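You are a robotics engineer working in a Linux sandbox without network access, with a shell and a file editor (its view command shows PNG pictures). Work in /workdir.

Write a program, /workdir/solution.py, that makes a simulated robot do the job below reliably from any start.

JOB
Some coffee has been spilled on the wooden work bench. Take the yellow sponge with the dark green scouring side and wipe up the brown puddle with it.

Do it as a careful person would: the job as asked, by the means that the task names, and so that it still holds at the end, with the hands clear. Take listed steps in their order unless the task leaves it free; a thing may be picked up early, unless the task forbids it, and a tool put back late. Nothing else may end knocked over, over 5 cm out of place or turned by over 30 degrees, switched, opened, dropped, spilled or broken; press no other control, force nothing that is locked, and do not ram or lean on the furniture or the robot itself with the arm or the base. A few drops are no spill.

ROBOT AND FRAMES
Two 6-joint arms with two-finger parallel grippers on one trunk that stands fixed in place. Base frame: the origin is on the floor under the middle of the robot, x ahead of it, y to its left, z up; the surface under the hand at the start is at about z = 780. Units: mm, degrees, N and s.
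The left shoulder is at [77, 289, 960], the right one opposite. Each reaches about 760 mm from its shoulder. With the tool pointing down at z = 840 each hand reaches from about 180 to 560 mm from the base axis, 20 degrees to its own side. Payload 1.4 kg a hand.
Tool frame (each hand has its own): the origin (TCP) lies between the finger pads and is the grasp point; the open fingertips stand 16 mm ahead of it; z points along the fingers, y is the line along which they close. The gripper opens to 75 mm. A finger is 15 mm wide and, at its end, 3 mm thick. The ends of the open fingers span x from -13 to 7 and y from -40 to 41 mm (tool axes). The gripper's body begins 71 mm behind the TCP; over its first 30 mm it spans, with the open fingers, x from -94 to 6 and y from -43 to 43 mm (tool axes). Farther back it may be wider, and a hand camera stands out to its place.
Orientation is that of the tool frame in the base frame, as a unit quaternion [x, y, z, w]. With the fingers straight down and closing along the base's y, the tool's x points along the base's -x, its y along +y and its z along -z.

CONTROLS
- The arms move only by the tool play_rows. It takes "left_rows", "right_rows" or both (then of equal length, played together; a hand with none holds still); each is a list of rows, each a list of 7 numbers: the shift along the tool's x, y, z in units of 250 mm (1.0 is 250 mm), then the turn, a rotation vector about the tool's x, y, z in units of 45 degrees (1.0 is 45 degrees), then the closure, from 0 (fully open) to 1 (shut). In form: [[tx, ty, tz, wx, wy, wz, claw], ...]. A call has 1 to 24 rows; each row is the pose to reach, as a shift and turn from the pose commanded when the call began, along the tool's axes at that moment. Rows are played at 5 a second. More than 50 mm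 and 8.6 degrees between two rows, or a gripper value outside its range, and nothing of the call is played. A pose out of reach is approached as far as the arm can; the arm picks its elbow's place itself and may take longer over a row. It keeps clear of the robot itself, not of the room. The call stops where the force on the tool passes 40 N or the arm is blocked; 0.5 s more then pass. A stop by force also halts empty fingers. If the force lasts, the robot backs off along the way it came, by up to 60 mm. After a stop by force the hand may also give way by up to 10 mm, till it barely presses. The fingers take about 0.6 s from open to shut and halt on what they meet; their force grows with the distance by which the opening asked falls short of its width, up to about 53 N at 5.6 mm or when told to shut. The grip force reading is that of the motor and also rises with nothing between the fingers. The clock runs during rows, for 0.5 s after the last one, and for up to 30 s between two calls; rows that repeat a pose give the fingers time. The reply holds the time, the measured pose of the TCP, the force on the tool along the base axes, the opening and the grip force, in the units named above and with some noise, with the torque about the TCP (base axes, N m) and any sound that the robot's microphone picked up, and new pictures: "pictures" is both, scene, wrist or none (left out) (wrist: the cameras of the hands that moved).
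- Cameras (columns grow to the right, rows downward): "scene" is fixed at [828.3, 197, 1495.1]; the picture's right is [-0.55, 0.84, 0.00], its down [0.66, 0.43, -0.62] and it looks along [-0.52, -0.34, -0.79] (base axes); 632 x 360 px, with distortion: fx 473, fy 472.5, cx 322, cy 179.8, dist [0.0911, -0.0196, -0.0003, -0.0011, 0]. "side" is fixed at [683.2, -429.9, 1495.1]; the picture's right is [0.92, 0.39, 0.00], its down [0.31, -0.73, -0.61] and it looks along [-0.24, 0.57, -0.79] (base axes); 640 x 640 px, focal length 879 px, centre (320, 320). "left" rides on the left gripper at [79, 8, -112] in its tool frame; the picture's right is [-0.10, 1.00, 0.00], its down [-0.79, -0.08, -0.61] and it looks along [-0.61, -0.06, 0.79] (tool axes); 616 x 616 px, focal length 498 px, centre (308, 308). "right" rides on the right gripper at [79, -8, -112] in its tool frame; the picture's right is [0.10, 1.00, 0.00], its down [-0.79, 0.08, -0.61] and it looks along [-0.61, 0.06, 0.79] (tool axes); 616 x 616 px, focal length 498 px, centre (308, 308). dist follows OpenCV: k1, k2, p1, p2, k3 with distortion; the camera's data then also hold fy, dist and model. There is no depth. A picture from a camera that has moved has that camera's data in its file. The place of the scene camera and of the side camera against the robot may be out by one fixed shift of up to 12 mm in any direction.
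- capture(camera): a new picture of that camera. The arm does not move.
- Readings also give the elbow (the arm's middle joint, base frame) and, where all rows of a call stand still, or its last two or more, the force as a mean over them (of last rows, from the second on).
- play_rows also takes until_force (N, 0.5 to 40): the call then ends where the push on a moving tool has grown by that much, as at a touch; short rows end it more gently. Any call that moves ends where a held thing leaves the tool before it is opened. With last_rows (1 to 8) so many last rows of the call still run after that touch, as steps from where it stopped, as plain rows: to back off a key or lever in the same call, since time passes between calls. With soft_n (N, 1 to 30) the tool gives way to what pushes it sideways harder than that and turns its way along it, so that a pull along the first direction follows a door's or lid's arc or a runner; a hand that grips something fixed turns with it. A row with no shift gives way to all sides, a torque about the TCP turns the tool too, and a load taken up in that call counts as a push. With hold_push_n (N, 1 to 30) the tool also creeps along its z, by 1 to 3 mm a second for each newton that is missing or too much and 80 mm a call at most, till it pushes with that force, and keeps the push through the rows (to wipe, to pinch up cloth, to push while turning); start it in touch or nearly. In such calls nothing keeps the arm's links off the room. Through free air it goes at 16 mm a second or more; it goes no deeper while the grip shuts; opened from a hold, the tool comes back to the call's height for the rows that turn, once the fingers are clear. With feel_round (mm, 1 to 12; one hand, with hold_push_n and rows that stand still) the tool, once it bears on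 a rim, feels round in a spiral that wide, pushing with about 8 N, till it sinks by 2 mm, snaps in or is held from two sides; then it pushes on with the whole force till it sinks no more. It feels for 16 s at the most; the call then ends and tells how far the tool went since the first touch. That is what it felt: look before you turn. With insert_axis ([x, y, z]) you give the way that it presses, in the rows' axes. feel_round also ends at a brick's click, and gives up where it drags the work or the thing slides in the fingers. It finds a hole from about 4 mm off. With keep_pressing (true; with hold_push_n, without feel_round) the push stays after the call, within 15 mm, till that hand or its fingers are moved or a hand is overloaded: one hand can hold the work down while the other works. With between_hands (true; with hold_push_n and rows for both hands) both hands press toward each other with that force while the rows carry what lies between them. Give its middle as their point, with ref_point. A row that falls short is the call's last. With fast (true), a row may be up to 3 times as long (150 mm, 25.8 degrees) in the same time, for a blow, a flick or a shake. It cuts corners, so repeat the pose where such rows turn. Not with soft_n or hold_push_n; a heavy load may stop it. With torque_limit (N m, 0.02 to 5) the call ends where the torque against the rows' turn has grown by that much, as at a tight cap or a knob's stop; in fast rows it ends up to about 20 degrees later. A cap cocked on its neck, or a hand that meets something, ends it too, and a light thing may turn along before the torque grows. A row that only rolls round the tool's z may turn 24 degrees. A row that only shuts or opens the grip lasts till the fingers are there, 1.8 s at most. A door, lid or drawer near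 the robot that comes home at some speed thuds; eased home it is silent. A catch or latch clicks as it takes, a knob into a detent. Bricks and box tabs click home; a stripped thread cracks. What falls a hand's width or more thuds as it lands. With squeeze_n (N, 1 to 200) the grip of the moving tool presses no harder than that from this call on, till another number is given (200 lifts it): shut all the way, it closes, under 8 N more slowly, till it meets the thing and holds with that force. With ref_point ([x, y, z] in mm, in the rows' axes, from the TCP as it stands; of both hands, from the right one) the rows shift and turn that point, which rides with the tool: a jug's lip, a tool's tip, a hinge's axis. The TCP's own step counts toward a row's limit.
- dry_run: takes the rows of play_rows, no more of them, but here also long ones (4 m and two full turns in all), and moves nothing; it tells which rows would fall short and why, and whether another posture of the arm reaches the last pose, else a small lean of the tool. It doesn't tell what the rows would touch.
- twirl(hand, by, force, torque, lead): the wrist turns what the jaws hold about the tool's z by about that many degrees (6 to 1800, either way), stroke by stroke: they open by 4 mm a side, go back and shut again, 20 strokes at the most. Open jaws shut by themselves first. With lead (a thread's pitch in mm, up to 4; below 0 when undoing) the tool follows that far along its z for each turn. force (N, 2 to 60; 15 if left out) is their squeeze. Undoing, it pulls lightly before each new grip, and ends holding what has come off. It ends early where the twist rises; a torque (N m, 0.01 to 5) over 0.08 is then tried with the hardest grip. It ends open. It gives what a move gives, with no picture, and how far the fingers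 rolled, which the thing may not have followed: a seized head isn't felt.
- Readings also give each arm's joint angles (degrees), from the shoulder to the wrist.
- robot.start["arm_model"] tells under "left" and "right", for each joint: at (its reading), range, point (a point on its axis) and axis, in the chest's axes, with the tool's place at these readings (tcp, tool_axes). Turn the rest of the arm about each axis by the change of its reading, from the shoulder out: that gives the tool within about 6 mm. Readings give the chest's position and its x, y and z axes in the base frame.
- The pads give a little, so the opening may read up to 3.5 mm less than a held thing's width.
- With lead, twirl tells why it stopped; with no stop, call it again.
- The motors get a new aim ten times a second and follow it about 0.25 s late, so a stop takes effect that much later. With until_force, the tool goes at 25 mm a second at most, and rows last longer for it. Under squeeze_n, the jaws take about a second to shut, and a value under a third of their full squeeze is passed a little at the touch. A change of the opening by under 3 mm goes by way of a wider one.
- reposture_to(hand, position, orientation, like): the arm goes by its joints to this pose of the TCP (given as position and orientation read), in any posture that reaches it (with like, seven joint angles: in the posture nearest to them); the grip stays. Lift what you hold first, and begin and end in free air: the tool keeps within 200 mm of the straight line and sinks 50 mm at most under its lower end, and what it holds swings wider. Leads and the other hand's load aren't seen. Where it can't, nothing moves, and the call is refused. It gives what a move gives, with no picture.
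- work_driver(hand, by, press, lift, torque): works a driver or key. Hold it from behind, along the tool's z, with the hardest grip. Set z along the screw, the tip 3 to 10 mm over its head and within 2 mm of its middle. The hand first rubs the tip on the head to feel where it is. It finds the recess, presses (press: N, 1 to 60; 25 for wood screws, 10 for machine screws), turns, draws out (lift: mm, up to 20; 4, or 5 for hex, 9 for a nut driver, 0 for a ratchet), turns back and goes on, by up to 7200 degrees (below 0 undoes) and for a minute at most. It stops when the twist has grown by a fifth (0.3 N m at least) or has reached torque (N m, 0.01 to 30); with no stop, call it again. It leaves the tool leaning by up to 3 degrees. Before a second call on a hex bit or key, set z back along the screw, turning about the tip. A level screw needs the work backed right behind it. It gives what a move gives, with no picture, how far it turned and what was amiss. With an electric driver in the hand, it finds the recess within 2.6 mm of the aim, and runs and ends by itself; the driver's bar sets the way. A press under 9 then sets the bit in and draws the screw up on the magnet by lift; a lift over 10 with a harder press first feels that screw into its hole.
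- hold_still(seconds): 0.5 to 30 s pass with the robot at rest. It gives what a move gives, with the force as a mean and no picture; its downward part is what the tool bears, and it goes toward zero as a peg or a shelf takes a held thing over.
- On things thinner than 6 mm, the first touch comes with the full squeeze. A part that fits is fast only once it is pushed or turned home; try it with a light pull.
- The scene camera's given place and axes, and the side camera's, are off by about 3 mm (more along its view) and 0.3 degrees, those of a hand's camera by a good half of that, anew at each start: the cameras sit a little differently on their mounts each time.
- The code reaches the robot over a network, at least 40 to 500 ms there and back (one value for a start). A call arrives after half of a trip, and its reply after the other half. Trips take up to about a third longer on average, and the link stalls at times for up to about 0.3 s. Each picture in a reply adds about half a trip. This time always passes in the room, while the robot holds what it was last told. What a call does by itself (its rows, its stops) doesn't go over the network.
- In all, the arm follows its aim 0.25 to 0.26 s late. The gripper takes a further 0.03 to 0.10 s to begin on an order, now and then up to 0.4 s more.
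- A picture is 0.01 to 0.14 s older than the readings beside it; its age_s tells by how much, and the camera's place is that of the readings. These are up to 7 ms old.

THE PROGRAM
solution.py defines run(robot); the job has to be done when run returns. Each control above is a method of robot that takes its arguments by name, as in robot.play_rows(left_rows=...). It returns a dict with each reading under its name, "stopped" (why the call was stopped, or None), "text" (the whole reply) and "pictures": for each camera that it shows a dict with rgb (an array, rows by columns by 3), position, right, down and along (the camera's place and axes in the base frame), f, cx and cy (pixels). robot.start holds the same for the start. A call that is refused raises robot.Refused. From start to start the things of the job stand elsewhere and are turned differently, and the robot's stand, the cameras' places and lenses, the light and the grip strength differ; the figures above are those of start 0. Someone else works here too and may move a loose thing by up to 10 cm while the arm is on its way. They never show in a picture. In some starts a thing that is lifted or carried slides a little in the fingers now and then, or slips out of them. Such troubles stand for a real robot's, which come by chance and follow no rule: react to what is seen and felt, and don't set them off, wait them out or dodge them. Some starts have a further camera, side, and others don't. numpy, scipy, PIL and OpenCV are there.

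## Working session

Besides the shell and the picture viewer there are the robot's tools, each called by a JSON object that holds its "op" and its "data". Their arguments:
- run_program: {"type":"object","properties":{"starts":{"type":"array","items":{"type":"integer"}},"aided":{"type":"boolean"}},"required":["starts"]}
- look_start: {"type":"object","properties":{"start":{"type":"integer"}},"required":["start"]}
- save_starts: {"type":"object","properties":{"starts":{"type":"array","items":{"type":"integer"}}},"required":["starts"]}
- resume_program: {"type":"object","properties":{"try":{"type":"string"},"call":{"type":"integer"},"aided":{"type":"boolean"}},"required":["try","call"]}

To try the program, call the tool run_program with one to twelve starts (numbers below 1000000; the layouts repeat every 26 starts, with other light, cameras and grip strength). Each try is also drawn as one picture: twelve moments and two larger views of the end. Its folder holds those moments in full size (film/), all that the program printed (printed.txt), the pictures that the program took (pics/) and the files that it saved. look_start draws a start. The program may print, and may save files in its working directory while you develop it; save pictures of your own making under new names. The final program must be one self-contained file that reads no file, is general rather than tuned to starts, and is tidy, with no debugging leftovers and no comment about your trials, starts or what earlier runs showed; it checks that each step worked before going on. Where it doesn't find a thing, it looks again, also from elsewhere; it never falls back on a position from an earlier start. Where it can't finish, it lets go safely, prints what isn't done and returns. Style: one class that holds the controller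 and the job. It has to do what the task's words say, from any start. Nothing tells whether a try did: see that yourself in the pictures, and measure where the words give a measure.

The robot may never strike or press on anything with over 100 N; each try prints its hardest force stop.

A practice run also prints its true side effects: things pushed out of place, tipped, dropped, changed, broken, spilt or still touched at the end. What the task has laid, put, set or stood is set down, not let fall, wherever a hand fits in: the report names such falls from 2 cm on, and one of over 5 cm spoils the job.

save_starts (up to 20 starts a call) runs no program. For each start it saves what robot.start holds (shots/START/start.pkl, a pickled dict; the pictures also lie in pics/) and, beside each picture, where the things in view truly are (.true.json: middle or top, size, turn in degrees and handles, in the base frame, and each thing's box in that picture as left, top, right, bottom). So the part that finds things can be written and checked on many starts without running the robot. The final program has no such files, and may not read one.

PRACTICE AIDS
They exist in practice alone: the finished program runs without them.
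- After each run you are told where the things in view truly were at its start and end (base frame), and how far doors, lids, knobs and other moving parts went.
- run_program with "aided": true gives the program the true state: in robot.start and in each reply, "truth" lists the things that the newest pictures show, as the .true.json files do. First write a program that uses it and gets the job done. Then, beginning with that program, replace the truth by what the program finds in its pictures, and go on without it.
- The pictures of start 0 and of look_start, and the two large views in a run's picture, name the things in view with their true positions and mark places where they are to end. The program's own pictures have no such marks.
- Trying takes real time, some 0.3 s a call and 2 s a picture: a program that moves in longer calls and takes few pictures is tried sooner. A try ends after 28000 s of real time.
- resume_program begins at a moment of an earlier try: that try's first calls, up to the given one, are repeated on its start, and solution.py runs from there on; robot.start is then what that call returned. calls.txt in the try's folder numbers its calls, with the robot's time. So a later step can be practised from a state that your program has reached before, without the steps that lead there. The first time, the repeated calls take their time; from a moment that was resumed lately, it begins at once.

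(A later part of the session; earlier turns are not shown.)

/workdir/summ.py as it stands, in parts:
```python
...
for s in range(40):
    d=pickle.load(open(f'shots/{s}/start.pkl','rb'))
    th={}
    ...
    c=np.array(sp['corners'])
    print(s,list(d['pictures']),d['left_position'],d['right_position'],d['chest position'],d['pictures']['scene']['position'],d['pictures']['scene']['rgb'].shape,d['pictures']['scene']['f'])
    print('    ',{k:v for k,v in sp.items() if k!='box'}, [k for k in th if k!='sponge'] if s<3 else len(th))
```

View /workdir/pics/m_scene_0.png

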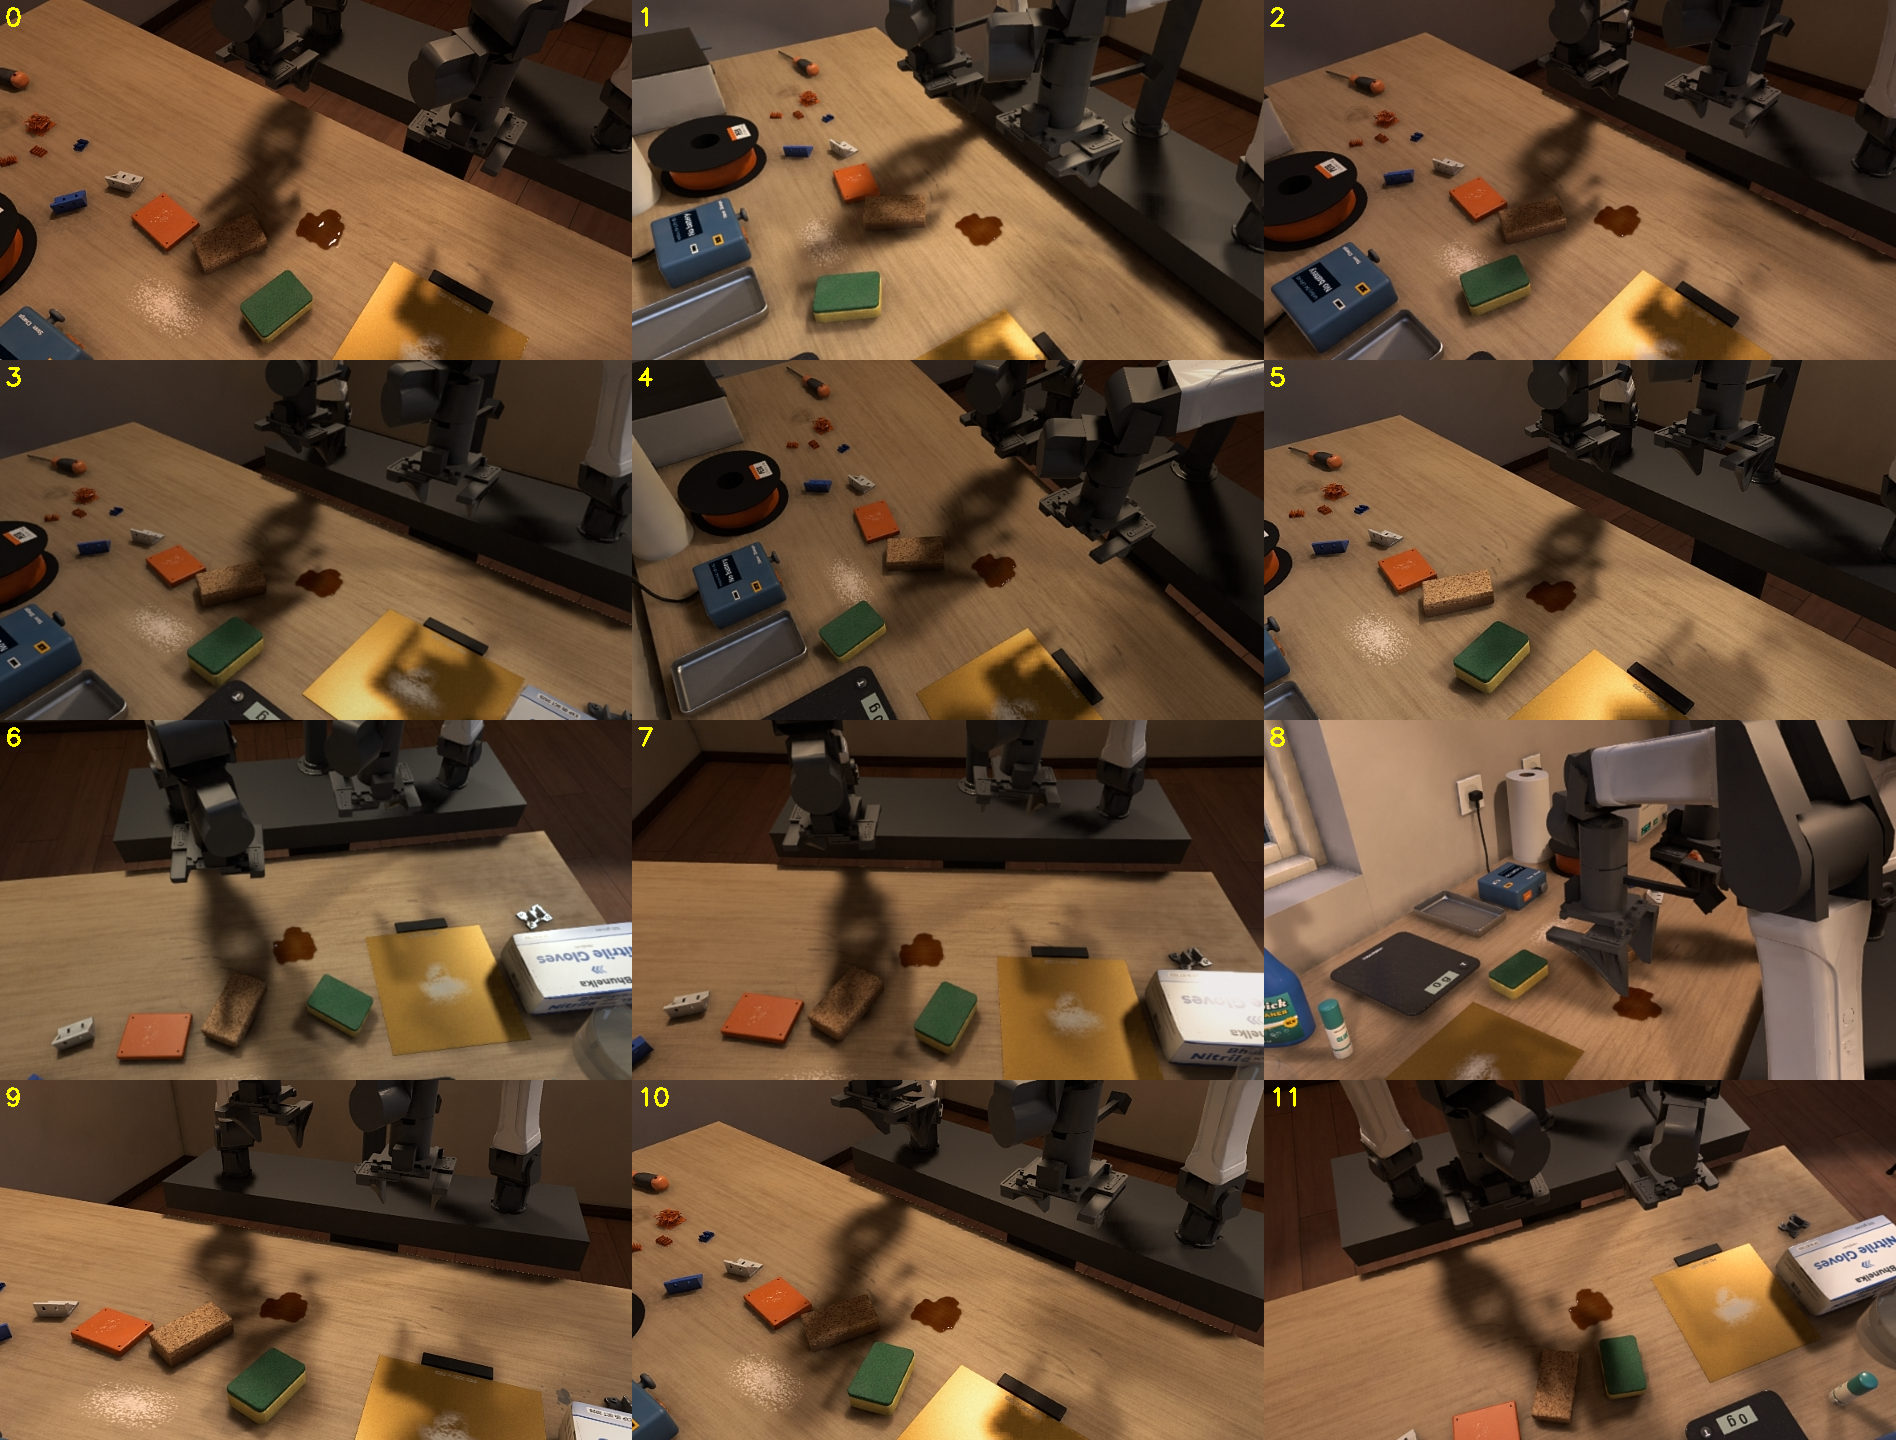

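View /workdir/pics/m_scene_12.png

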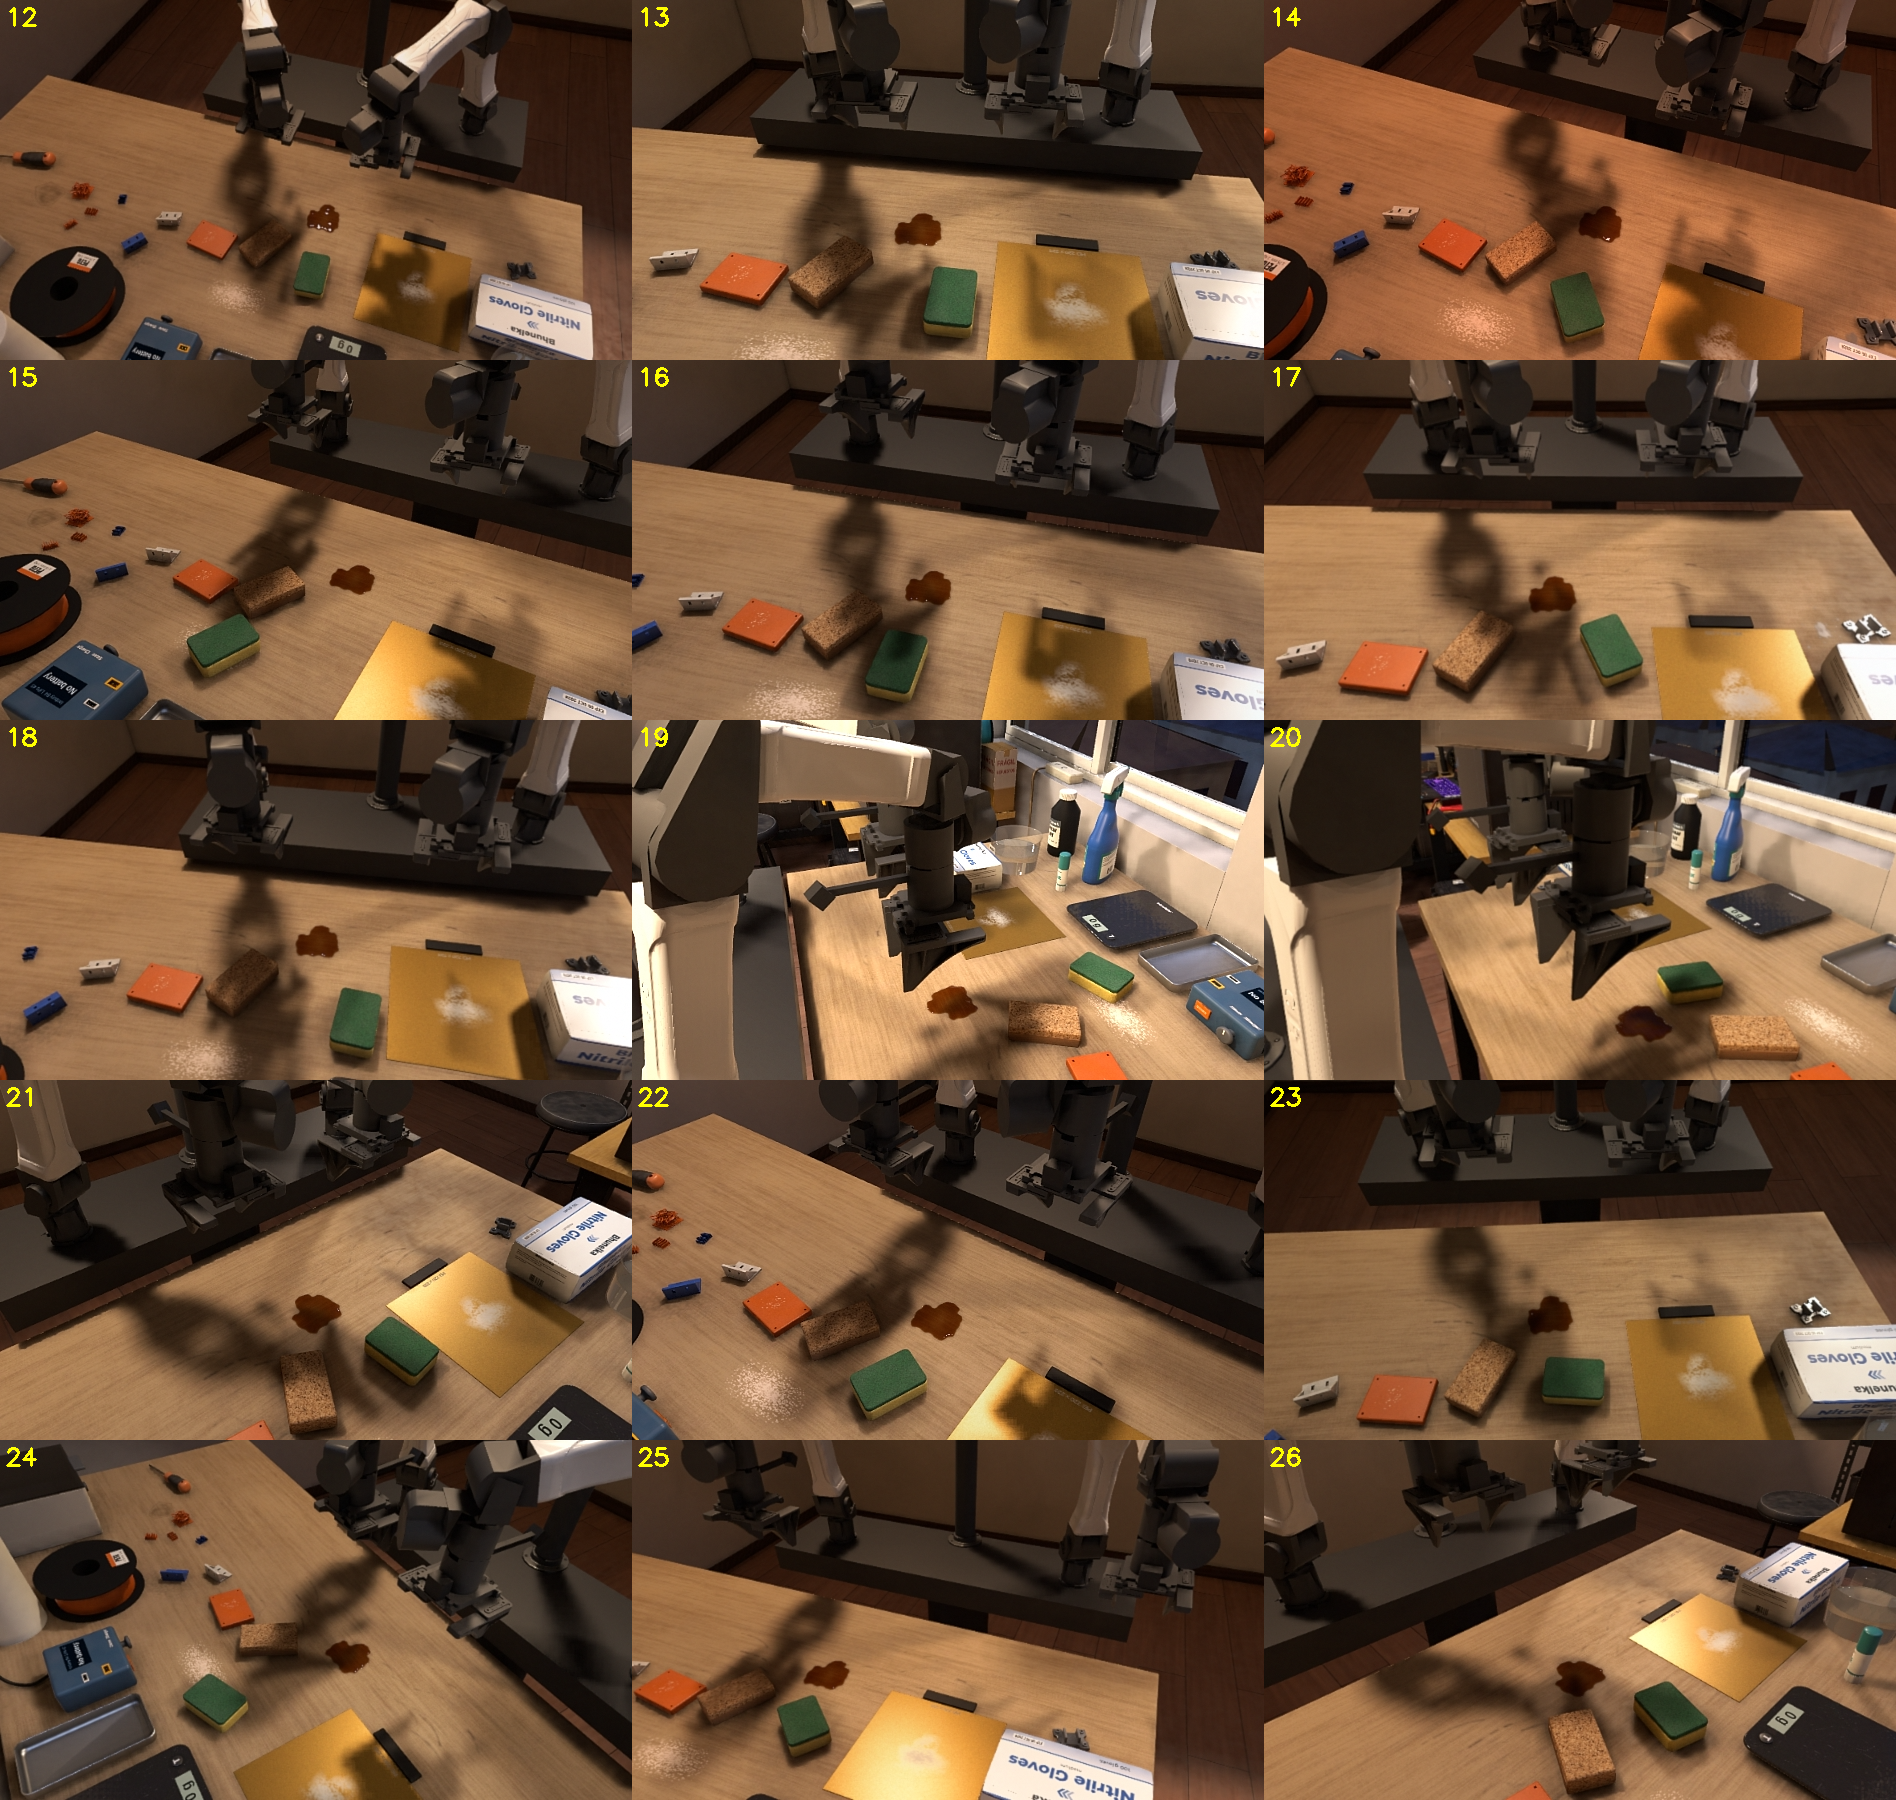

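```bash
cd /workdir; cat > geo.py <<'E'
import numpy as np, cv2
def project(p, P):
    P=np.asarray(P,float)-p['position']
    z=P@p['along']; x=P@p['right']/z; y=P@p['down']/z
    if 'dist' in p:
        k1,k2,p1,p2,k3=p['dist']; r=x*x+y*y; g=1+k1*r+k2*r*r+k3*r**3
        x,y=x*g+2*p1*x*y+p2*(r+2*x*x), y*g+p1*(r+2*y*y)+2*p2*x*y
    return np.stack([p['f']*x+p['cx'],p.get('fy',p['f'])*y+p['cy']],-1)
def ortho(p,z,x0=250,x1=850,y0=-350,y1=300,res=1.):
    X,Y=np.meshgrid(np.arange(x1,x0,-res),np.arange(y1,y0,-res),indexing='ij')
    uv=project(p,np.stack([X,Y,X*0+z],-1)).astype(np.float32)-0.5
    return cv2.remap(p['rgb'],uv[...,0],uv[...,1],cv2.INTER_LINEAR)
E
cat > m2.py <<'E'
import pickle,numpy as np,cv2
from geo import *
ims=[]
for s in range(26):
    d=pickle.load(open(f'shots/{s}/start.pkl','rb'))
    print(s,{c:(p.get('model'),list(p.get('dist',[]))) for c,p in d['pictures'].items() if 'dist' in p}, d['pictures']['side']['position'],d['pictures']['side']['f'],d['pictures']['left']['f'])
    im=ortho(d['pictures']['side'],780,res=2)[:,:,::-1].copy(); cv2.putText(im,str(s),(5,25),0,0.8,(0,255,255),2); ims.append(im)
n=6
while len(ims)%n: ims.append(ims[0]*0)
cv2.imwrite(f'pics/m_ortho.png',np.vstack([np.hstack(ims[i:i+n]) for i in range(0,len(ims),n)]))
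E
python3 m2.py | sed 's/np.float64//g'
```

```text
0 {'scene': ('radial', [(0.0911), (-0.0196), (-0.0003), (-0.0011), (0.0)])} [ 683.2 -429.9 1495.1] 879.2 498.2
1 {'scene': ('radial', [(0.0911), (-0.0196), (-0.0003), (-0.0011), (0.0)])} [ 691.9 -449.9 1479.1] 879.2 498.2
2 {'scene': ('radial', [(0.0911), (-0.0196), (-0.0003), (-0.0011), (0.0)])} [ 573.5 1300.6 1685.5] 879.2 498.2
3 {'scene': ('radial', [(0.0911), (-0.0196), (-0.0003), (-0.0011), (0.0)])} [ 747.2 -437.8 1464.2] 879.2 498.2
4 {'scene': ('radial', [(0.0911), (-0.0196), (-0.0003), (-0.0011), (0.0)])} [ 715.2 -461.5 1532.8] 856.3 498.2
5 {'scene': ('radial', [(0.0911), (-0.0196), (-0.0003), (-0.0011), (0.0)])} [ 208.6 -590.2 1340.7] 832.5 498.2
6 {'scene': ('radial', [(0.0911), (-0.0196), (-0.0003), (-0.0011), (0.0)])} [ 730.9  657.4 1612.4] 879.2 498.2
7 {'scene': ('radial', [(0.0911), (-0.0196), (-0.0003), (-0.0011), (0.0)])} [ 520.4  430.  1402.7] 865.9 498.2
8 {'scene': ('radial', [(0.0911), (-0.0196), (-0.0003), (-0.0011), (0.0)])} [ 709.8 -792.3 1544.9] 879.2 498.2
9 {'scene': ('radial', [(0.0911), (-0.0196), (-0.0003), (-0.0011), (0.0)])} [ 557.1 -491.9 1447.2] 772.1 498.2
10 {'scene': ('radial', [(0.0911), (-0.0196), (-0.0003), (-0.0011), (0.0)])} [ 878.6 -285.4 1372.1] 867.0 498.2
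11 {'scene': ('radial', [(0.0911), (-0.0196), (-0.0003), (-0.0011), (0.0)])} [ 800.7  406.5 1291.6] 879.2 498.2
12 {'scene': ('radial', [(0.0911), (-0.0196), (-0.0003), (-0.0011), (0.0)])} [ 666.4  530.4 1314.2] 879.2 498.2
13 {'scene': ('radial', [(0.0911), (-0.0196), (-0.0003), (-0.0011), (0.0)])} [ 424.9 -576.7 1332.1] 805.7 498.2
14 {'scene': ('radial', [(0.0911), (-0.0196), (-0.0003), (-0.0011), (0.0)])} [ 408.7 -475.1 1480.4] 879.2 498.2
15 {'scene': ('radial', [(0.0911), (-0.0196), (-0.0003), (-0.0011), (0.0)])} [ 918.1 -426.4 1483.1] 733.7 498.2
16 {'scene': ('radial', [(0.0911), (-0.0196), (-0.0003), (-0.0011), (0.0)])} [ 534.4 -567.8 1383.7] 818.2 498.2
17 {'scene': ('radial', [(0.0911), (-0.0196), (-0.0003), (-0.0011), (0.0)])} [ 591.5  566.5 1802.2] 879.2 498.2
18 {'scene': ('radial', [(0.0911), (-0.0196), (-0.0003), (-0.0011), (0.0)])} [ 516.5  487.8 1388. ] 879.2 498.2
19 {'scene': ('radial', [(0.0911), (-0.0196), (-0.0003), (-0.0011), (0.0)])} [ 861.7  159.2 1574. ] 879.2 498.2
20 {'scene': ('radial', [(0.0911), (-0.0196), (-0.0003), (-0.0011), (0.0)])} [ 808.7   60.4 1515.3] 870.0 498.2
21 {'scene': ('radial', [(0.0911), (-0.0196), (-0.0003), (-0.0011), (0.0)])} [ 137.4 -896.7 1489.3] 879.2 498.2
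22 {'scene': ('radial', [(0.0911), (-0.0196), (-0.0003), (-0.0011), (0.0)])} [ 855.6 -370.5 1399.4] 846.6 498.2
23 {'scene': ('radial', [(0.0911), (-0.0196), (-0.0003), (-0.0011), (0.0)])} [ 429.6 -573.7 1362.3] 839.5 498.2
24 {'scene': ('radial', [(0.0911), (-0.0196), (-0.0003), (-0.0011), (0.0)])} [ 801.  -287.9 1571. ] 879.2 498.2
25 {'scene': ('radial', [(0.0911), (-0.0196), (-0.0003), (-0.0011), (0.0)])} [ 184.9  597.2 1531.9] 676.0 498.2
```

View /workdir/pics/m_ortho.png

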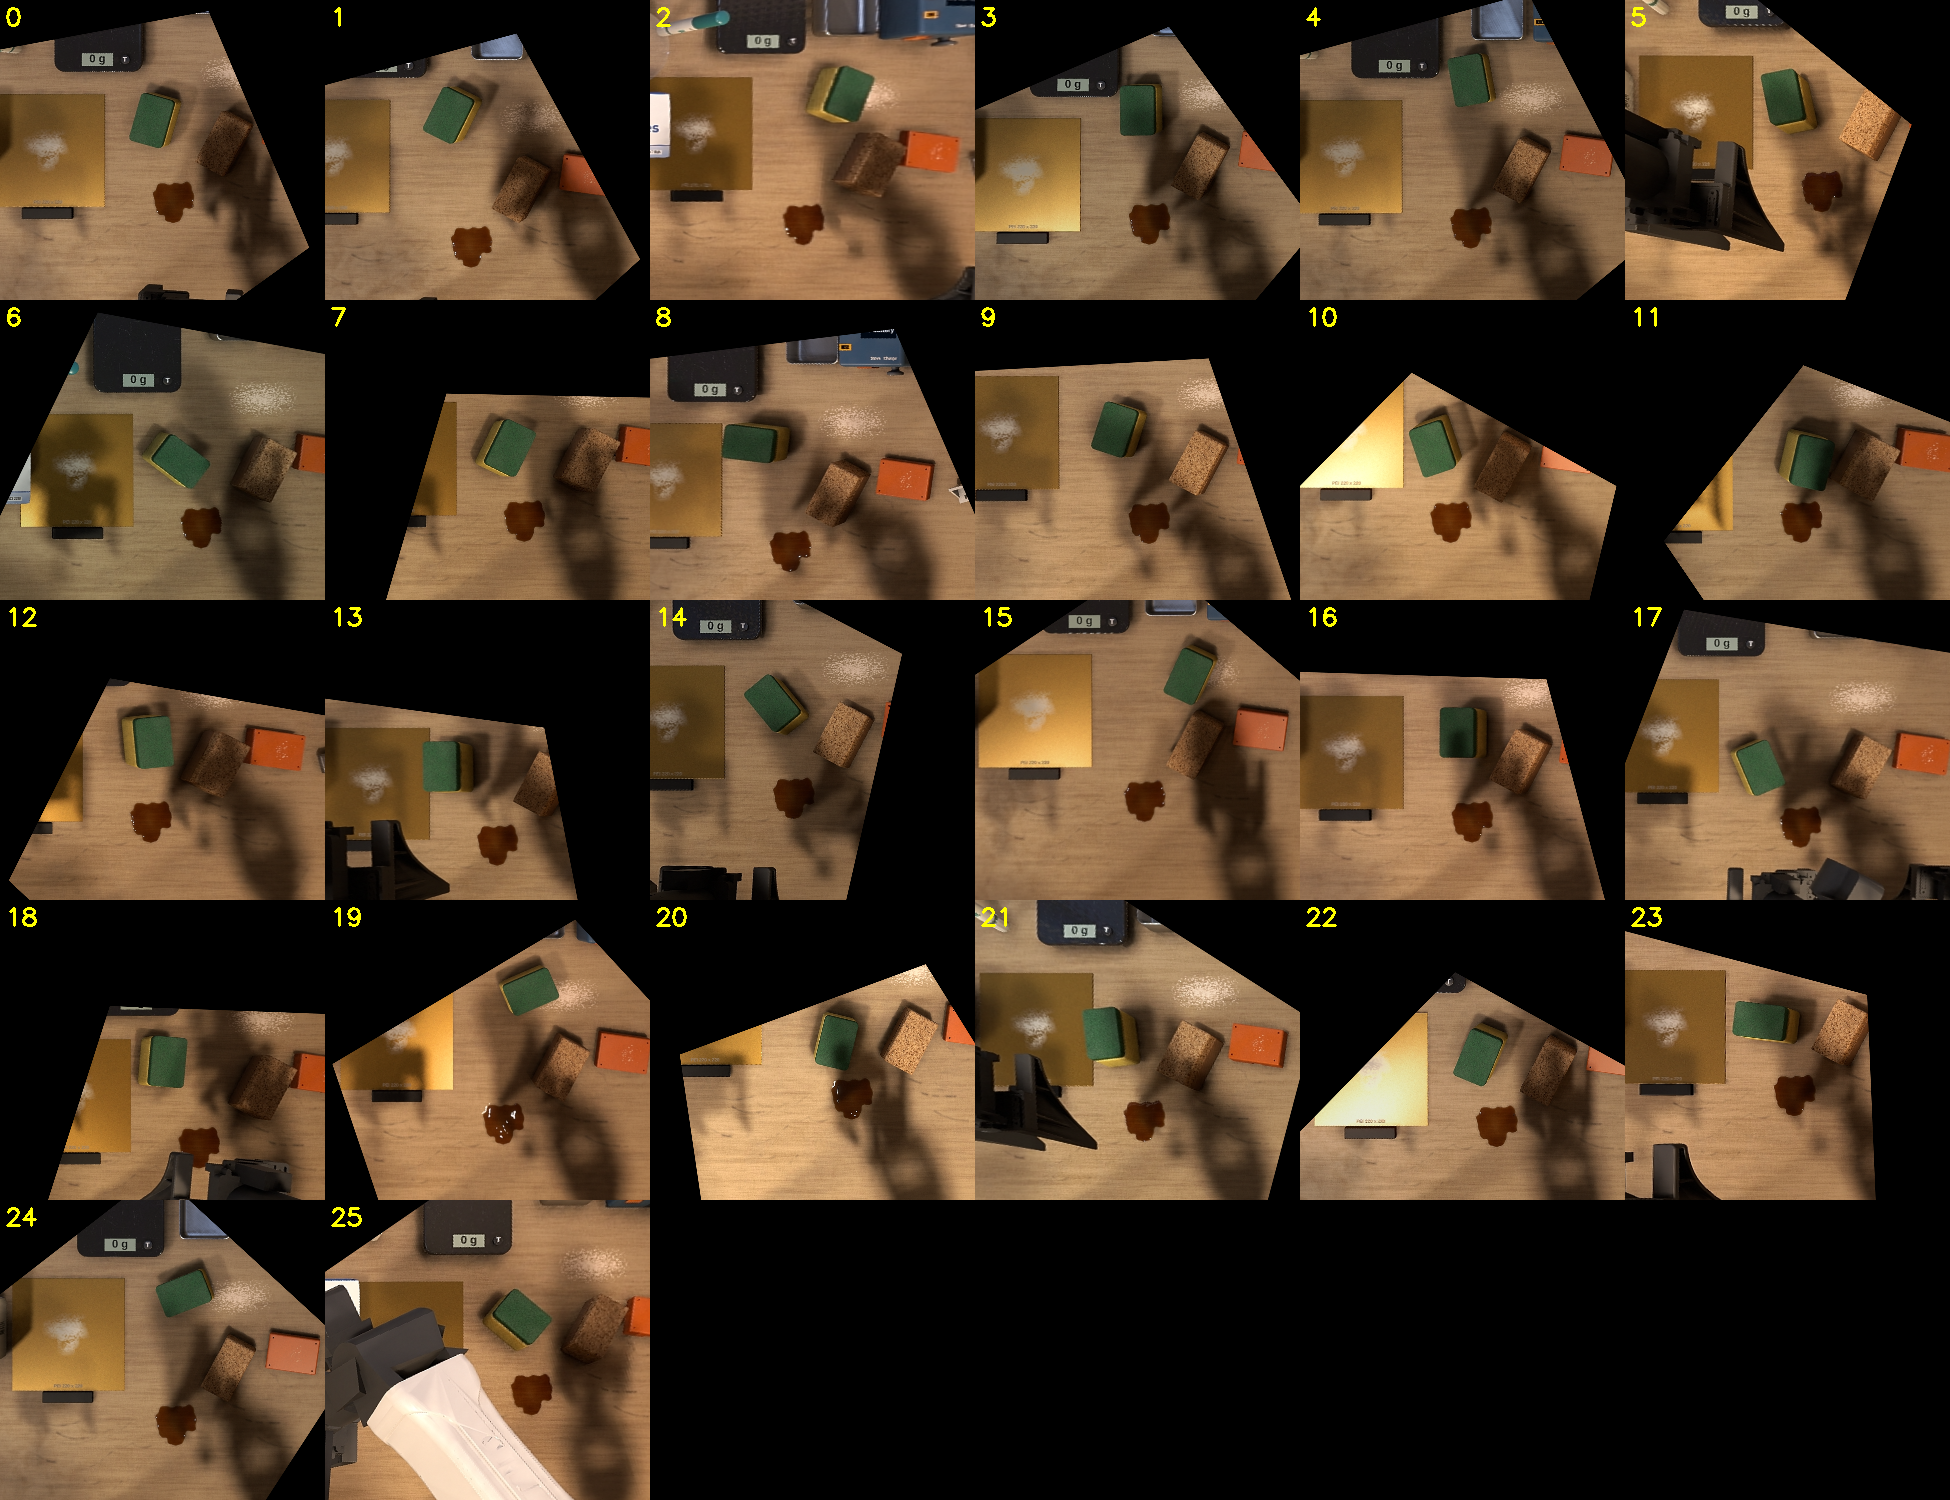

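```bash
cd /workdir; cat > kin.py <<'E'
import numpy as np
from scipy.spatial.transform import Rotation as Rot
class Arm:
    def __init__(s,m,chest):
        s.at=np.array(m['at']); s.rng=np.array(m['range']); s.pt=np.array(m['point'])+chest; s.ax=np.array(m['axis'])
        s.tcp=np.array(m['tcp'])+chest; s.R=np.array(m['tool_axes']).T
    def fk(s,q):
        R=np.eye(3); t=np.zeros(3); P=[];A=[]
        for i in range(7):
            P.append(R@s.pt[i]+t);A.append(R@s.ax[i])
            r=Rot.from_rotvec(s.ax[i]*np.radians(q[i]-s.at[i])).as_matrix()
            t=t+R@(s.pt[i]-r@s.pt[i]); R=R@r
        return R@s.tcp+t,R@s.R,np.array(P),np.array(A)
E
python3 - <<'E'
import pickle,numpy as np
from kin import *
np.set_printoptions(precision=2,suppress=True)
for st in (0,25):
  d=pickle.load(open(f'shots/{st}/start.pkl','rb'))
  for h in ('left','right'):
    a=Arm(d['arm_model'][h],np.array(d['chest position']))
    print(Rot.from_quat(d[h+'_orientation']).as_matrix()-a.R)
    for q in ([0,0,0,90,90,90,0],[0,90,0,175,0,90,0],[0,90,0,166,0,90,0]):
        p,R,P,A=a.fk(q); print(h,q,p,R[:,2]); print(P.T); print(np.linalg.norm(P[4]-P[1]),np.linalg.norm(P[3]-P[1]),np.linalg.norm(P[4]-P[3]))
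E
```

```text
[[ 0.  0. -0.]
 [ 0. -0. -0.]
 [-0. -0.  0.]]
left [0, 0, 0, 90, 90, 90, 0] [ 281.07  300.05 1043.74] [-0. -0. -1.]
[[  60.     80.03   80.03   80.02  325.01  364.48  325.02]
 [ 300.1   300.08  300.08  300.12  300.09  300.1   300.04]
 [ 919.2   960.1   960.1  1224.05 1284.03 1210.08 1174.73]]
406.1353609652855 263.94829039037137 252.22858680173437
left [0, 90, 0, 175, 0, 90, 0] [-138.05  300.03  901.84] [-1.   -0.   -0.09]
[[ 60.    80.03  80.03 343.98 105.15  34.92  -3.74]
 [300.1  300.08 300.08 300.13 300.08 300.09 300.03]
 [919.2  960.1  960.1  960.11 879.01 833.25 869.48]]
84.89223286684957 263.9482903903717 252.22858680173417
left [0, 90, 0, 166, 0, 90, 0] [-123.    300.03  827.15] [-0.97 -0.   -0.24]
[[ 60.    80.03  80.03 343.98 120.78  58.57  14.72]
 [300.1  300.08 300.08 300.13 300.08 300.09 300.03]
 [919.2  960.1  960.1  960.11 842.64 786.46 816.2 ]]
124.32126977033336 263.9482903903717 252.22858680173425
[[-0. -0. -0.]
 [-0. -0.  0.]
 [ 0.  0.  0.]]
right [0, 0, 0, 90, 90, 90, 0] [ 280.96 -299.89 1043.84] [-0.  0. -1.]
[[  60.     79.96   79.96   80.05  324.99  364.48  324.99]
 [-299.9  -299.83 -299.83 -299.84 -299.86 -299.86 -299.87]
 [ 919.2   960.1   960.1  1224.16 1284.05 1210.11 1174.75]]
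406.18144898429097 264.05673632763086 252.15019333722498
right [0, 90, 0, 175, 0, 90, 0] [-137.9  -299.91  901.9 ] [-1.    0.   -0.09]
[[  60.     79.96   79.96  344.02  105.24   35.02   -3.65]
 [-299.9  -299.83 -299.83 -299.83 -299.87 -299.87 -299.89]
 [ 919.2   960.1   960.1   960.01  878.99  833.2   869.46]]
84.95987987453903 264.05673632763063 252.1501933372251
right [0, 90, 0, 166, 0, 90, 0] [-122.88 -299.9   827.23] [-0.97  0.   -0.24]
[[  60.     79.96   79.96  344.02  120.85   58.66   14.79]
 [-299.9  -299.83 -299.83 -299.83 -299.87 -299.87 -299.89]
 [ 919.2   960.1   960.1   960.01  842.63  786.42  816.18]]
124.38171513472233 264.05673632763063 252.15019333722498
[[ 0. -0. -0.]
 [-0. -0.  0.]
 [ 0.  0.  0.]]
left [0, 0, 0, 90, 90, 90, 0] [ 280.85  299.9  1043.59] [ 0. -0. -1.]
[[  59.9    79.89   79.89   79.88  324.86  364.39  324.87]
 [ 299.9   299.88  299.88  299.92  299.84  299.89  299.86]
 [ 919.    959.9   959.9  1223.86 1283.95 1209.92 1174.65]]
406.22373539591996 263.95704195948247 252.24618926754866
left [0, 90, 0, 175, 0, 90, 0] [-138.26  299.92  901.62] [-1.   -0.   -0.09]
[[ 59.9   79.89  79.89 343.85 105.02  34.72  -3.86]
 [299.9  299.88 299.88 299.91 299.85 299.9  299.87]
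 [919.   959.9  959.9  959.9  878.71 832.89 869.19]]
84.98605565633471 263.9570419594823 252.24618926754871
left [0, 90, 0, 166, 0, 90, 0] [-123.21  299.92  826.92] [-0.97 -0.   -0.24]
[[ 59.9   79.89  79.89 343.85 120.66  58.4   14.61]
 [299.9  299.88 299.88 299.91 299.85 299.9  299.87]
 [919.   959.9  959.9  959.9  842.35 786.09 815.91]]
124.41827014480872 263.9570419594823 252.24618926754837
[[ 0. -0. -0.]
 [-0. -0.  0.]
 [ 0.  0.  0.]]
right [0, 0, 0, 90, 90, 90, 0] [ 280.9  -300.06 1043.55] [ 0. -0. -1.]
[[  59.9    79.91   79.91   79.85  324.85  364.36  324.93]
 [-300.1  -300.07 -300.07 -300.04 -300.01 -300.05 -300.1 ]
 [ 919.    959.9   959.9  1223.92 1283.89 1209.95 1174.59]]
406.15684814553305 264.0164578203411 252.2338200955613
right [0, 90, 0, 175, 0, 90, 0] [-138.16 -300.07  901.69] [-1.   -0.   -0.09]
[[  59.9    79.91   79.91  343.93  105.09   34.88   -3.79]
 [-300.1  -300.07 -300.07 -300.03 -300.02 -300.06 -300.12]
 [ 919.    959.9   959.9   959.97  878.86  833.05  869.25]]
84.86337613497382 264.0164578203412 252.23382009556147
right [0, 90, 0, 166, 0, 90, 0] [-123.11 -300.07  826.99] [-0.97 -0.   -0.24]
[[  59.9    79.91   79.91  343.93  120.72   58.54   14.68]
 [-300.1  -300.07 -300.07 -300.03 -300.02 -300.06 -300.12]
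 [ 919.    959.9   959.9   959.97  842.5   786.27  815.98]]
124.29478002799824 264.0164578203412 252.2338200955613
```

```bash
cd /workdir; cat >> kin.py <<'E'
def ik(hand,p,R):
    """closed form: returns joint angles (deg) and the stretch (mm)"""
    sg=1 if hand=='left' else -1
    b=np.array([60,300*sg,960.])
    w=p-166.3*R[:,2]-44*R[:,0]-b
    az=np.arctan2(w[1],w[0]); er=np.array([np.cos(az),np.sin(az),0]); n=np.array([-er[1],er[0],0])
    z=R[:,2]; zp=z-(z@n)*n; zp/=np.linalg.norm(zp)
    w5=w-74*zp; r=w5@er-20; h=w5[2]; D=np.hypot(r,h)
    a,c=264.,252.2
    g=np.arccos(np.clip((D*D-a*a-c*c)/(2*a*c),-1,1))
    up=np.arctan2(h,r)+np.arctan2(c*np.sin(g),a+c*np.cos(g))
    q2=90-np.degrees(up); q4=np.degrees(g)+13.76
    pitch=np.degrees(np.arctan2(zp@er,-zp[2]))
    q5=180-pitch-q2-q4
    q6=90+sg*np.degrees(np.arcsin(z@n))
    a6=np.cross(zp,n)
    x0=-a6; y0=np.cross(z,x0)
    q7=-sg*np.degrees(np.arctan2(R[:,0]@y0,R[:,0]@x0))
    return np.array([-sg*np.degrees(az),q2,0,q4,q5,q6,q7]),D
DOWN=np.diag([-1.,1,-1])
def tool(yaw,lean,roll=0):
    return Rot.from_euler('ZXY',[yaw,roll,-lean],degrees=True).as_matrix()@DOWN
E
python3 - <<'E'
import pickle,json,numpy as np
from kin import *
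np.set_printoptions(precision=1,suppress=True,linewidth=200)
d=pickle.load(open(f'shots/0/start.pkl','rb'))
for h in ('left','right'):
    a=Arm(d['arm_model'][h],np.array(d['chest position']))
    for q in ([20,50,0,60,30,70,40],[-10,70,0,30,50,120,-80]):
        p,R,_,_=a.fk(q); print(q,ik(h,p,R))
for s in range(26):
    t=[t for t in json.load(open(f'shots/{s}/pics/000_scene.true.json'))['things']]
    sp=[x for x in t if x['name']=='sponge'][0]; sb=[x for x in t if x['name']=='sanding block']
    c=np.array(sp['corners'])[:,:2]; e=[c[0]-c[1],c[1]-c[2]]; e=max(e,key=np.linalg.norm); yaw=(np.degrees(np.arctan2(e[1],e[0]))+90)%180-90
    out=[]
    for h in ('left','right'):
      for off in (0,20):
        best=None
        for y in (yaw,yaw+180):
            u=np.array([np.cos(np.radians(y)),np.sin(np.radians(y)),0])
            for lean in range(-30,56,1):
                for roll in range(-40,41,2):
                    cost=abs(lean)+4*abs(roll)
                    if best and cost>=best[0]: continue
                    R=tool(y,lean,roll); ok=True
                    for z in (808,860):
                        q,D=ik(h,np.r_[sp['centre'][:2],z]-off*u,R)
                        if D>510 or abs(q[6])>114 or abs(q[4])>85: ok=False;break
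                    if ok: best=(cost,round(y),lean,roll)
        out.append((h[0],off,best and best[1:]))
    print(s,sp['centre'][:2],round(yaw),sb and sb[0]['centre'][:2],out)
E
```

```text
[20, 50, 0, 60, 30, 70, 40] (array([20., 50.,  0., 60., 30., 70., 40.]), np.float64(474.8063496598646))
[-10, 70, 0, 30, 50, 120, -80] (array([-10. ,  70.1,   0. ,  29.9,  50.1, 120. , -80. ]), np.float64(511.1079697183513))
[20, 50, 0, 60, 30, 70, 40] (array([20., 50.,  0., 60., 30., 70., 40.]), np.float64(474.7683251989087))
[-10, 70, 0, 30, 50, 120, -80] (array([-10.,  70.,   0.,  30.,  50., 120., -80.]), np.float64(511.0145490372071))
0 [620.0, -22.0] -16 [575.0, -155.0] [('l', 0, (-16, 43, 0)), ('l', 20, (-16, 39, 0)), ('r', 0, (-16, 47, 0)), ('r', 20, (-16, 43, 0))]
1 [619.0, 28.0] -27 [475.0, -105.0] [('l', 0, (-27, 37, 0)), ('l', 20, (-27, 32, 0)), ('r', 0, (-27, 52, 14)), ('r', 20, (-27, 52, 12))]
2 [661.0, -44.0] -21 [525.0, -105.0] [('l', 0, (-21, 55, 0)), ('l', 20, (-21, 50, 0)), ('r', 0, (-21, 55, 4)), ('r', 20, (-21, 55, 0))]
3 [634.0, -41.0] 1 [525.0, -155.0] [('l', 0, (1, 54, 0)), ('l', 20, (1, 50, 0)), ('r', 0, (1, 41, 0)), ('r', 20, (1, 37, 0))]
4 [698.0, -59.0] 10 [525.0, -155.0] [('l', 0, (10, 54, -40)), ('l', 20, (10, 54, -32)), ('r', 0, (10, 52, 0)), ('r', 20, (10, 47, 0))]
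5 [618.0, -50.0] 12 [575.0, -205.0] [('l', 0, (12, 54, -6)), ('l', 20, (12, 54, -2)), ('r', 0, (12, 35, 0)), ('r', 20, (12, 30, 0))]
6 [543.0, -33.0] 52 [525.0, -205.0] [('l', 0, (232, 0, 18)), ('l', 20, (232, 0, 18)), ('r', 0, (52, 22, 0)), ('r', 20, (52, 17, 0))]
7 [548.0, -46.0] -26 [525.0, -205.0] [('l', 0, (-26, 31, 0)), ('l', 20, (-26, 27, 0)), ('r', 0, (-26, 27, 0)), ('r', 20, (-26, 23, 0))]
8 [573.0, 52.0] 83 [475.0, -105.0] [('l', 0, (83, -5, -10)), ('l', 20, (83, -18, -8)), ('r', 0, (83, 51, 0)), ('r', 20, (83, 47, 0))]
9 [589.0, -2.0] -18 [525.0, -155.0] [('l', 0, (-18, 34, 0)), ('l', 20, (-18, 30, 0)), ('r', 0, (-18, 45, 0)), ('r', 20, (-18, 41, 0))]
10 [566.0, 24.0] 19 [525.0, -105.0] [('l', 0, (19, 34, 0)), ('l', 20, (19, 30, 0)), ('r', 0, (19, 32, 0)), ('r', 20, (19, 28, 0))]
11 [537.0, -42.0] -13 [525.0, -155.0] [('l', 0, (-13, 30, 0)), ('l', 20, (-13, 26, 0)), ('r', 0, (-13, 21, 0)), ('r', 20, (-13, 17, 0))]
12 [568.0, 26.0] 6 [525.0, -105.0] [('l', 0, (6, 30, 0)), ('l', 20, (6, 25, 0)), ('r', 0, (6, 35, 0)), ('r', 20, (6, 31, 0))]
13 [507.0, 32.0] 1 [475.0, -155.0] [('l', 0, (1, 14, 0)), ('l', 20, (1, 10, 0)), ('r', 0, (1, 24, 0)), ('r', 20, (1, 20, 0))]
14 [633.0, 23.0] 39 [575.0, -105.0] [('l', 0, (219, -24, 20)), ('l', 20, (219, -23, 22)), ('r', 0, (39, 46, 0)), ('r', 20, (39, 41, 0))]
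15 [711.0, -147.0] -25 [575.0, -155.0] [('l', 0, None), ('l', 20, None), ('r', 0, (-25, 55, 6)), ('r', 20, (-25, 54, 0))]
16 [579.0, -45.0] -1 [525.0, -155.0] [('l', 0, (-1, 42, 0)), ('l', 20, (-1, 38, 0)), ('r', 0, (-1, 29, 0)), ('r', 20, (-1, 24, 0))]
17 [524.0, 47.0] 23 [525.0, -155.0] [('l', 0, (23, 18, 0)), ('l', 20, (23, 14, 0)), ('r', 0, (23, 27, 0)), ('r', 20, (23, 23, 0))]
18 [524.0, -11.0] -5 [475.0, -205.0] [('l', 0, (-5, 24, 0)), ('l', 20, (-5, 19, 0)), ('r', 0, (-5, 22, 0)), ('r', 20, (-5, 17, 0))]
19 [675.0, -92.0] -67 [525.0, -155.0] [('l', 0, (-67, 54, 38)), ('l', 20, (-67, 54, 28)), ('r', 0, (113, 0, -34)), ('r', 20, (-67, 0, 34))]
20 [575.0, -62.0] -13 [575.0, -205.0] [('l', 0, (-13, 41, 0)), ('l', 20, (-13, 36, 0)), ('r', 0, (-13, 28, 0)), ('r', 20, (-13, 23, 0))]
21 [560.0, -4.0] 7 [525.0, -155.0] [('l', 0, (7, 33, 0)), ('l', 20, (7, 29, 0)), ('r', 0, (7, 29, 0)), ('r', 20, (7, 24, 0))]
22 [556.0, -75.0] -23 [525.0, -205.0] [('l', 0, (-23, 37, 0)), ('l', 20, (-23, 33, 0)), ('r', 0, (-23, 23, 0)), ('r', 20, (-23, 19, 0))]
23 [593.0, -9.0] 84 [575.0, -155.0] [('l', 0, (84, -21, -16)), ('l', 20, (84, -27, -16)), ('r', 0, (84, 52, 0)), ('r', 20, (84, 49, 0))]
24 [671.0, -71.0] -69 [525.0, -155.0] [('l', 0, (-69, 55, 28)), ('l', 20, (-69, 55, 20)), ('r', 0, (111, 0, -34)), ('r', 20, (-69, 0, 34))]
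25 [592.0, -53.0] 50 [575.0, -205.0] [('l', 0, (230, 0, 30)), ('l', 20, (230, 0, 30)), ('r', 0, (50, 30, 0)), ('r', 20, (50, 26, 0))]
```

```bash
cd /workdir; cat > devbase.py <<'E'
import numpy as np, pickle, cv2
from scipy.spatial.transform import Rotation as Rot
np.set_printoptions(precision=1,suppress=True,linewidth=200)
DOWN=np.diag([-1.,1,-1])
def tool(yaw,lean,roll=0):
    return Rot.from_euler('ZXY',[yaw,roll,-lean],degrees=True).as_matrix()@DOWN
class Dev:
    def __init__(s,robot,hand):
        s.robot=robot; s.h=hand; s.r=robot.start; s.log=[]; s.claw=0.
        s.p,s.R=s.meas(); s.keep('start')
    def meas(s):
        return np.array(s.r[s.h+'_position']),Rot.from_quat(s.r[s.h+'_orientation']).as_matrix()
    def keep(s,tag):
        s.log.append(dict(tag=tag,cmd=(s.p.copy(),s.R.copy()),r=s.r))
        p,R=s.meas(); r=s.r;h=s.h
        print(len(s.log)-1,tag,'t',r['time'],'cmd',s.p,'err',p-s.p,np.degrees(Rot.from_matrix(R@s.R.T).as_rotvec()),'F',r[h+'_force'],'gap',r[h+'_finger_gap'],r[h+'_grip_force'],r['stopped'])
    def save(s): pickle.dump(s.log,open('log.pkl','wb'))
    def sponge(s,r=None):
        t=(r or s.r)['truth']; t=t['things'] if isinstance(t,dict) else t
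        sp=[x for x in t if x['name']=='sponge'][0]
        c=np.array(sp['corners'])[:,:2]; e=max([c[0]-c[1],c[1]-c[2]],key=np.linalg.norm)
        return np.array(sp['centre']),(np.degrees(np.arctan2(e[1],e[0]))+90)%180-90
    def play(s,poses,tag='',**kw):
        rows=[list(s.R.T@(p-s.p)/250)+list(np.degrees(Rot.from_matrix(s.R.T@R).as_rotvec())/45)+[s.claw] for p,R in poses]
        s.r=s.robot.play_rows(**{s.h+'_rows':[[float(v) for v in r] for r in rows]},**kw)
        s.p,s.R=poses[-1]
        s.keep(tag)
        if s.r['stopped']: print(s.r['text']); s.p,s.R=s.meas()
    def move(s,p=None,R=None,step=30,tag='',hold=0,**kw):
        p=s.p if p is None else np.array(p,float); R=s.R if R is None else R
        rv=Rot.from_matrix(s.R.T@R).as_rotvec()
        n=int(max(1,np.ceil(np.linalg.norm(p-s.p)/step),np.ceil(np.degrees(np.linalg.norm(rv))/7)))
        poses=[(s.p+(p-s.p)*k/n,s.R@Rot.from_rotvec(rv*k/n).as_matrix()) for k in range(1,n+1)]+[(p,R)]*hold
        while len(poses)>24: s.play(poses[:24],tag); poses=poses[24:]
        s.play(poses,tag,**kw)
E
cat devbase.py - > solution.py <<'E'
def run(robot):
    d=Dev(robot,'right')
    try:
        print(robot.start['truth'], dir(robot))
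        c,yaw=d.sponge(); R=tool(yaw,33)
        print(robot.dry_run(right_rows=[[0,0,0,0,0,0,0]]))
        print(robot.dry_run(right_rows=[[-2,0,0,0,0,0,0]]))
        d.move([c[0]-60,c[1],900],R,tag='far',pictures='both')
        d.move([c[0]-20,c[1],850],R,tag='hover',pictures='both')
        d.move([c[0],c[1],840],R,tag='hover',pictures='both')
        e=d.meas()[0]-d.p
        d.move(np.array([c[0],c[1],806])-e,R,step=10,tag='down',pictures='both')
        d.claw=1; d.move(hold=2,tag='shut',squeeze_n=15,pictures='both')
        print(d.r['text']); print(d.r['truth'])
        d.move(d.p+[0,0,40],step=10,tag='lift',pictures='both')
        print(d.r['truth'][0])
        d.move([408,-45,d.p[2]],tag='over',hold=2,pictures='both')
        for k in range(9):
            d.move(d.p+[0,0,-15 if k==0 else -5],hold=2,tag='press',pictures='scene')
            print(d.r['truth'][0])
        d.move(d.p+[0,0,60],tag='up',pictures='both')
        d.move(d.p+[-100,-80,60],tag='away',pictures='both')
        r=robot.capture(camera='scene'); print(r.keys(), r['text'])
    finally: d.save()
E
```

```text
(no output)
```

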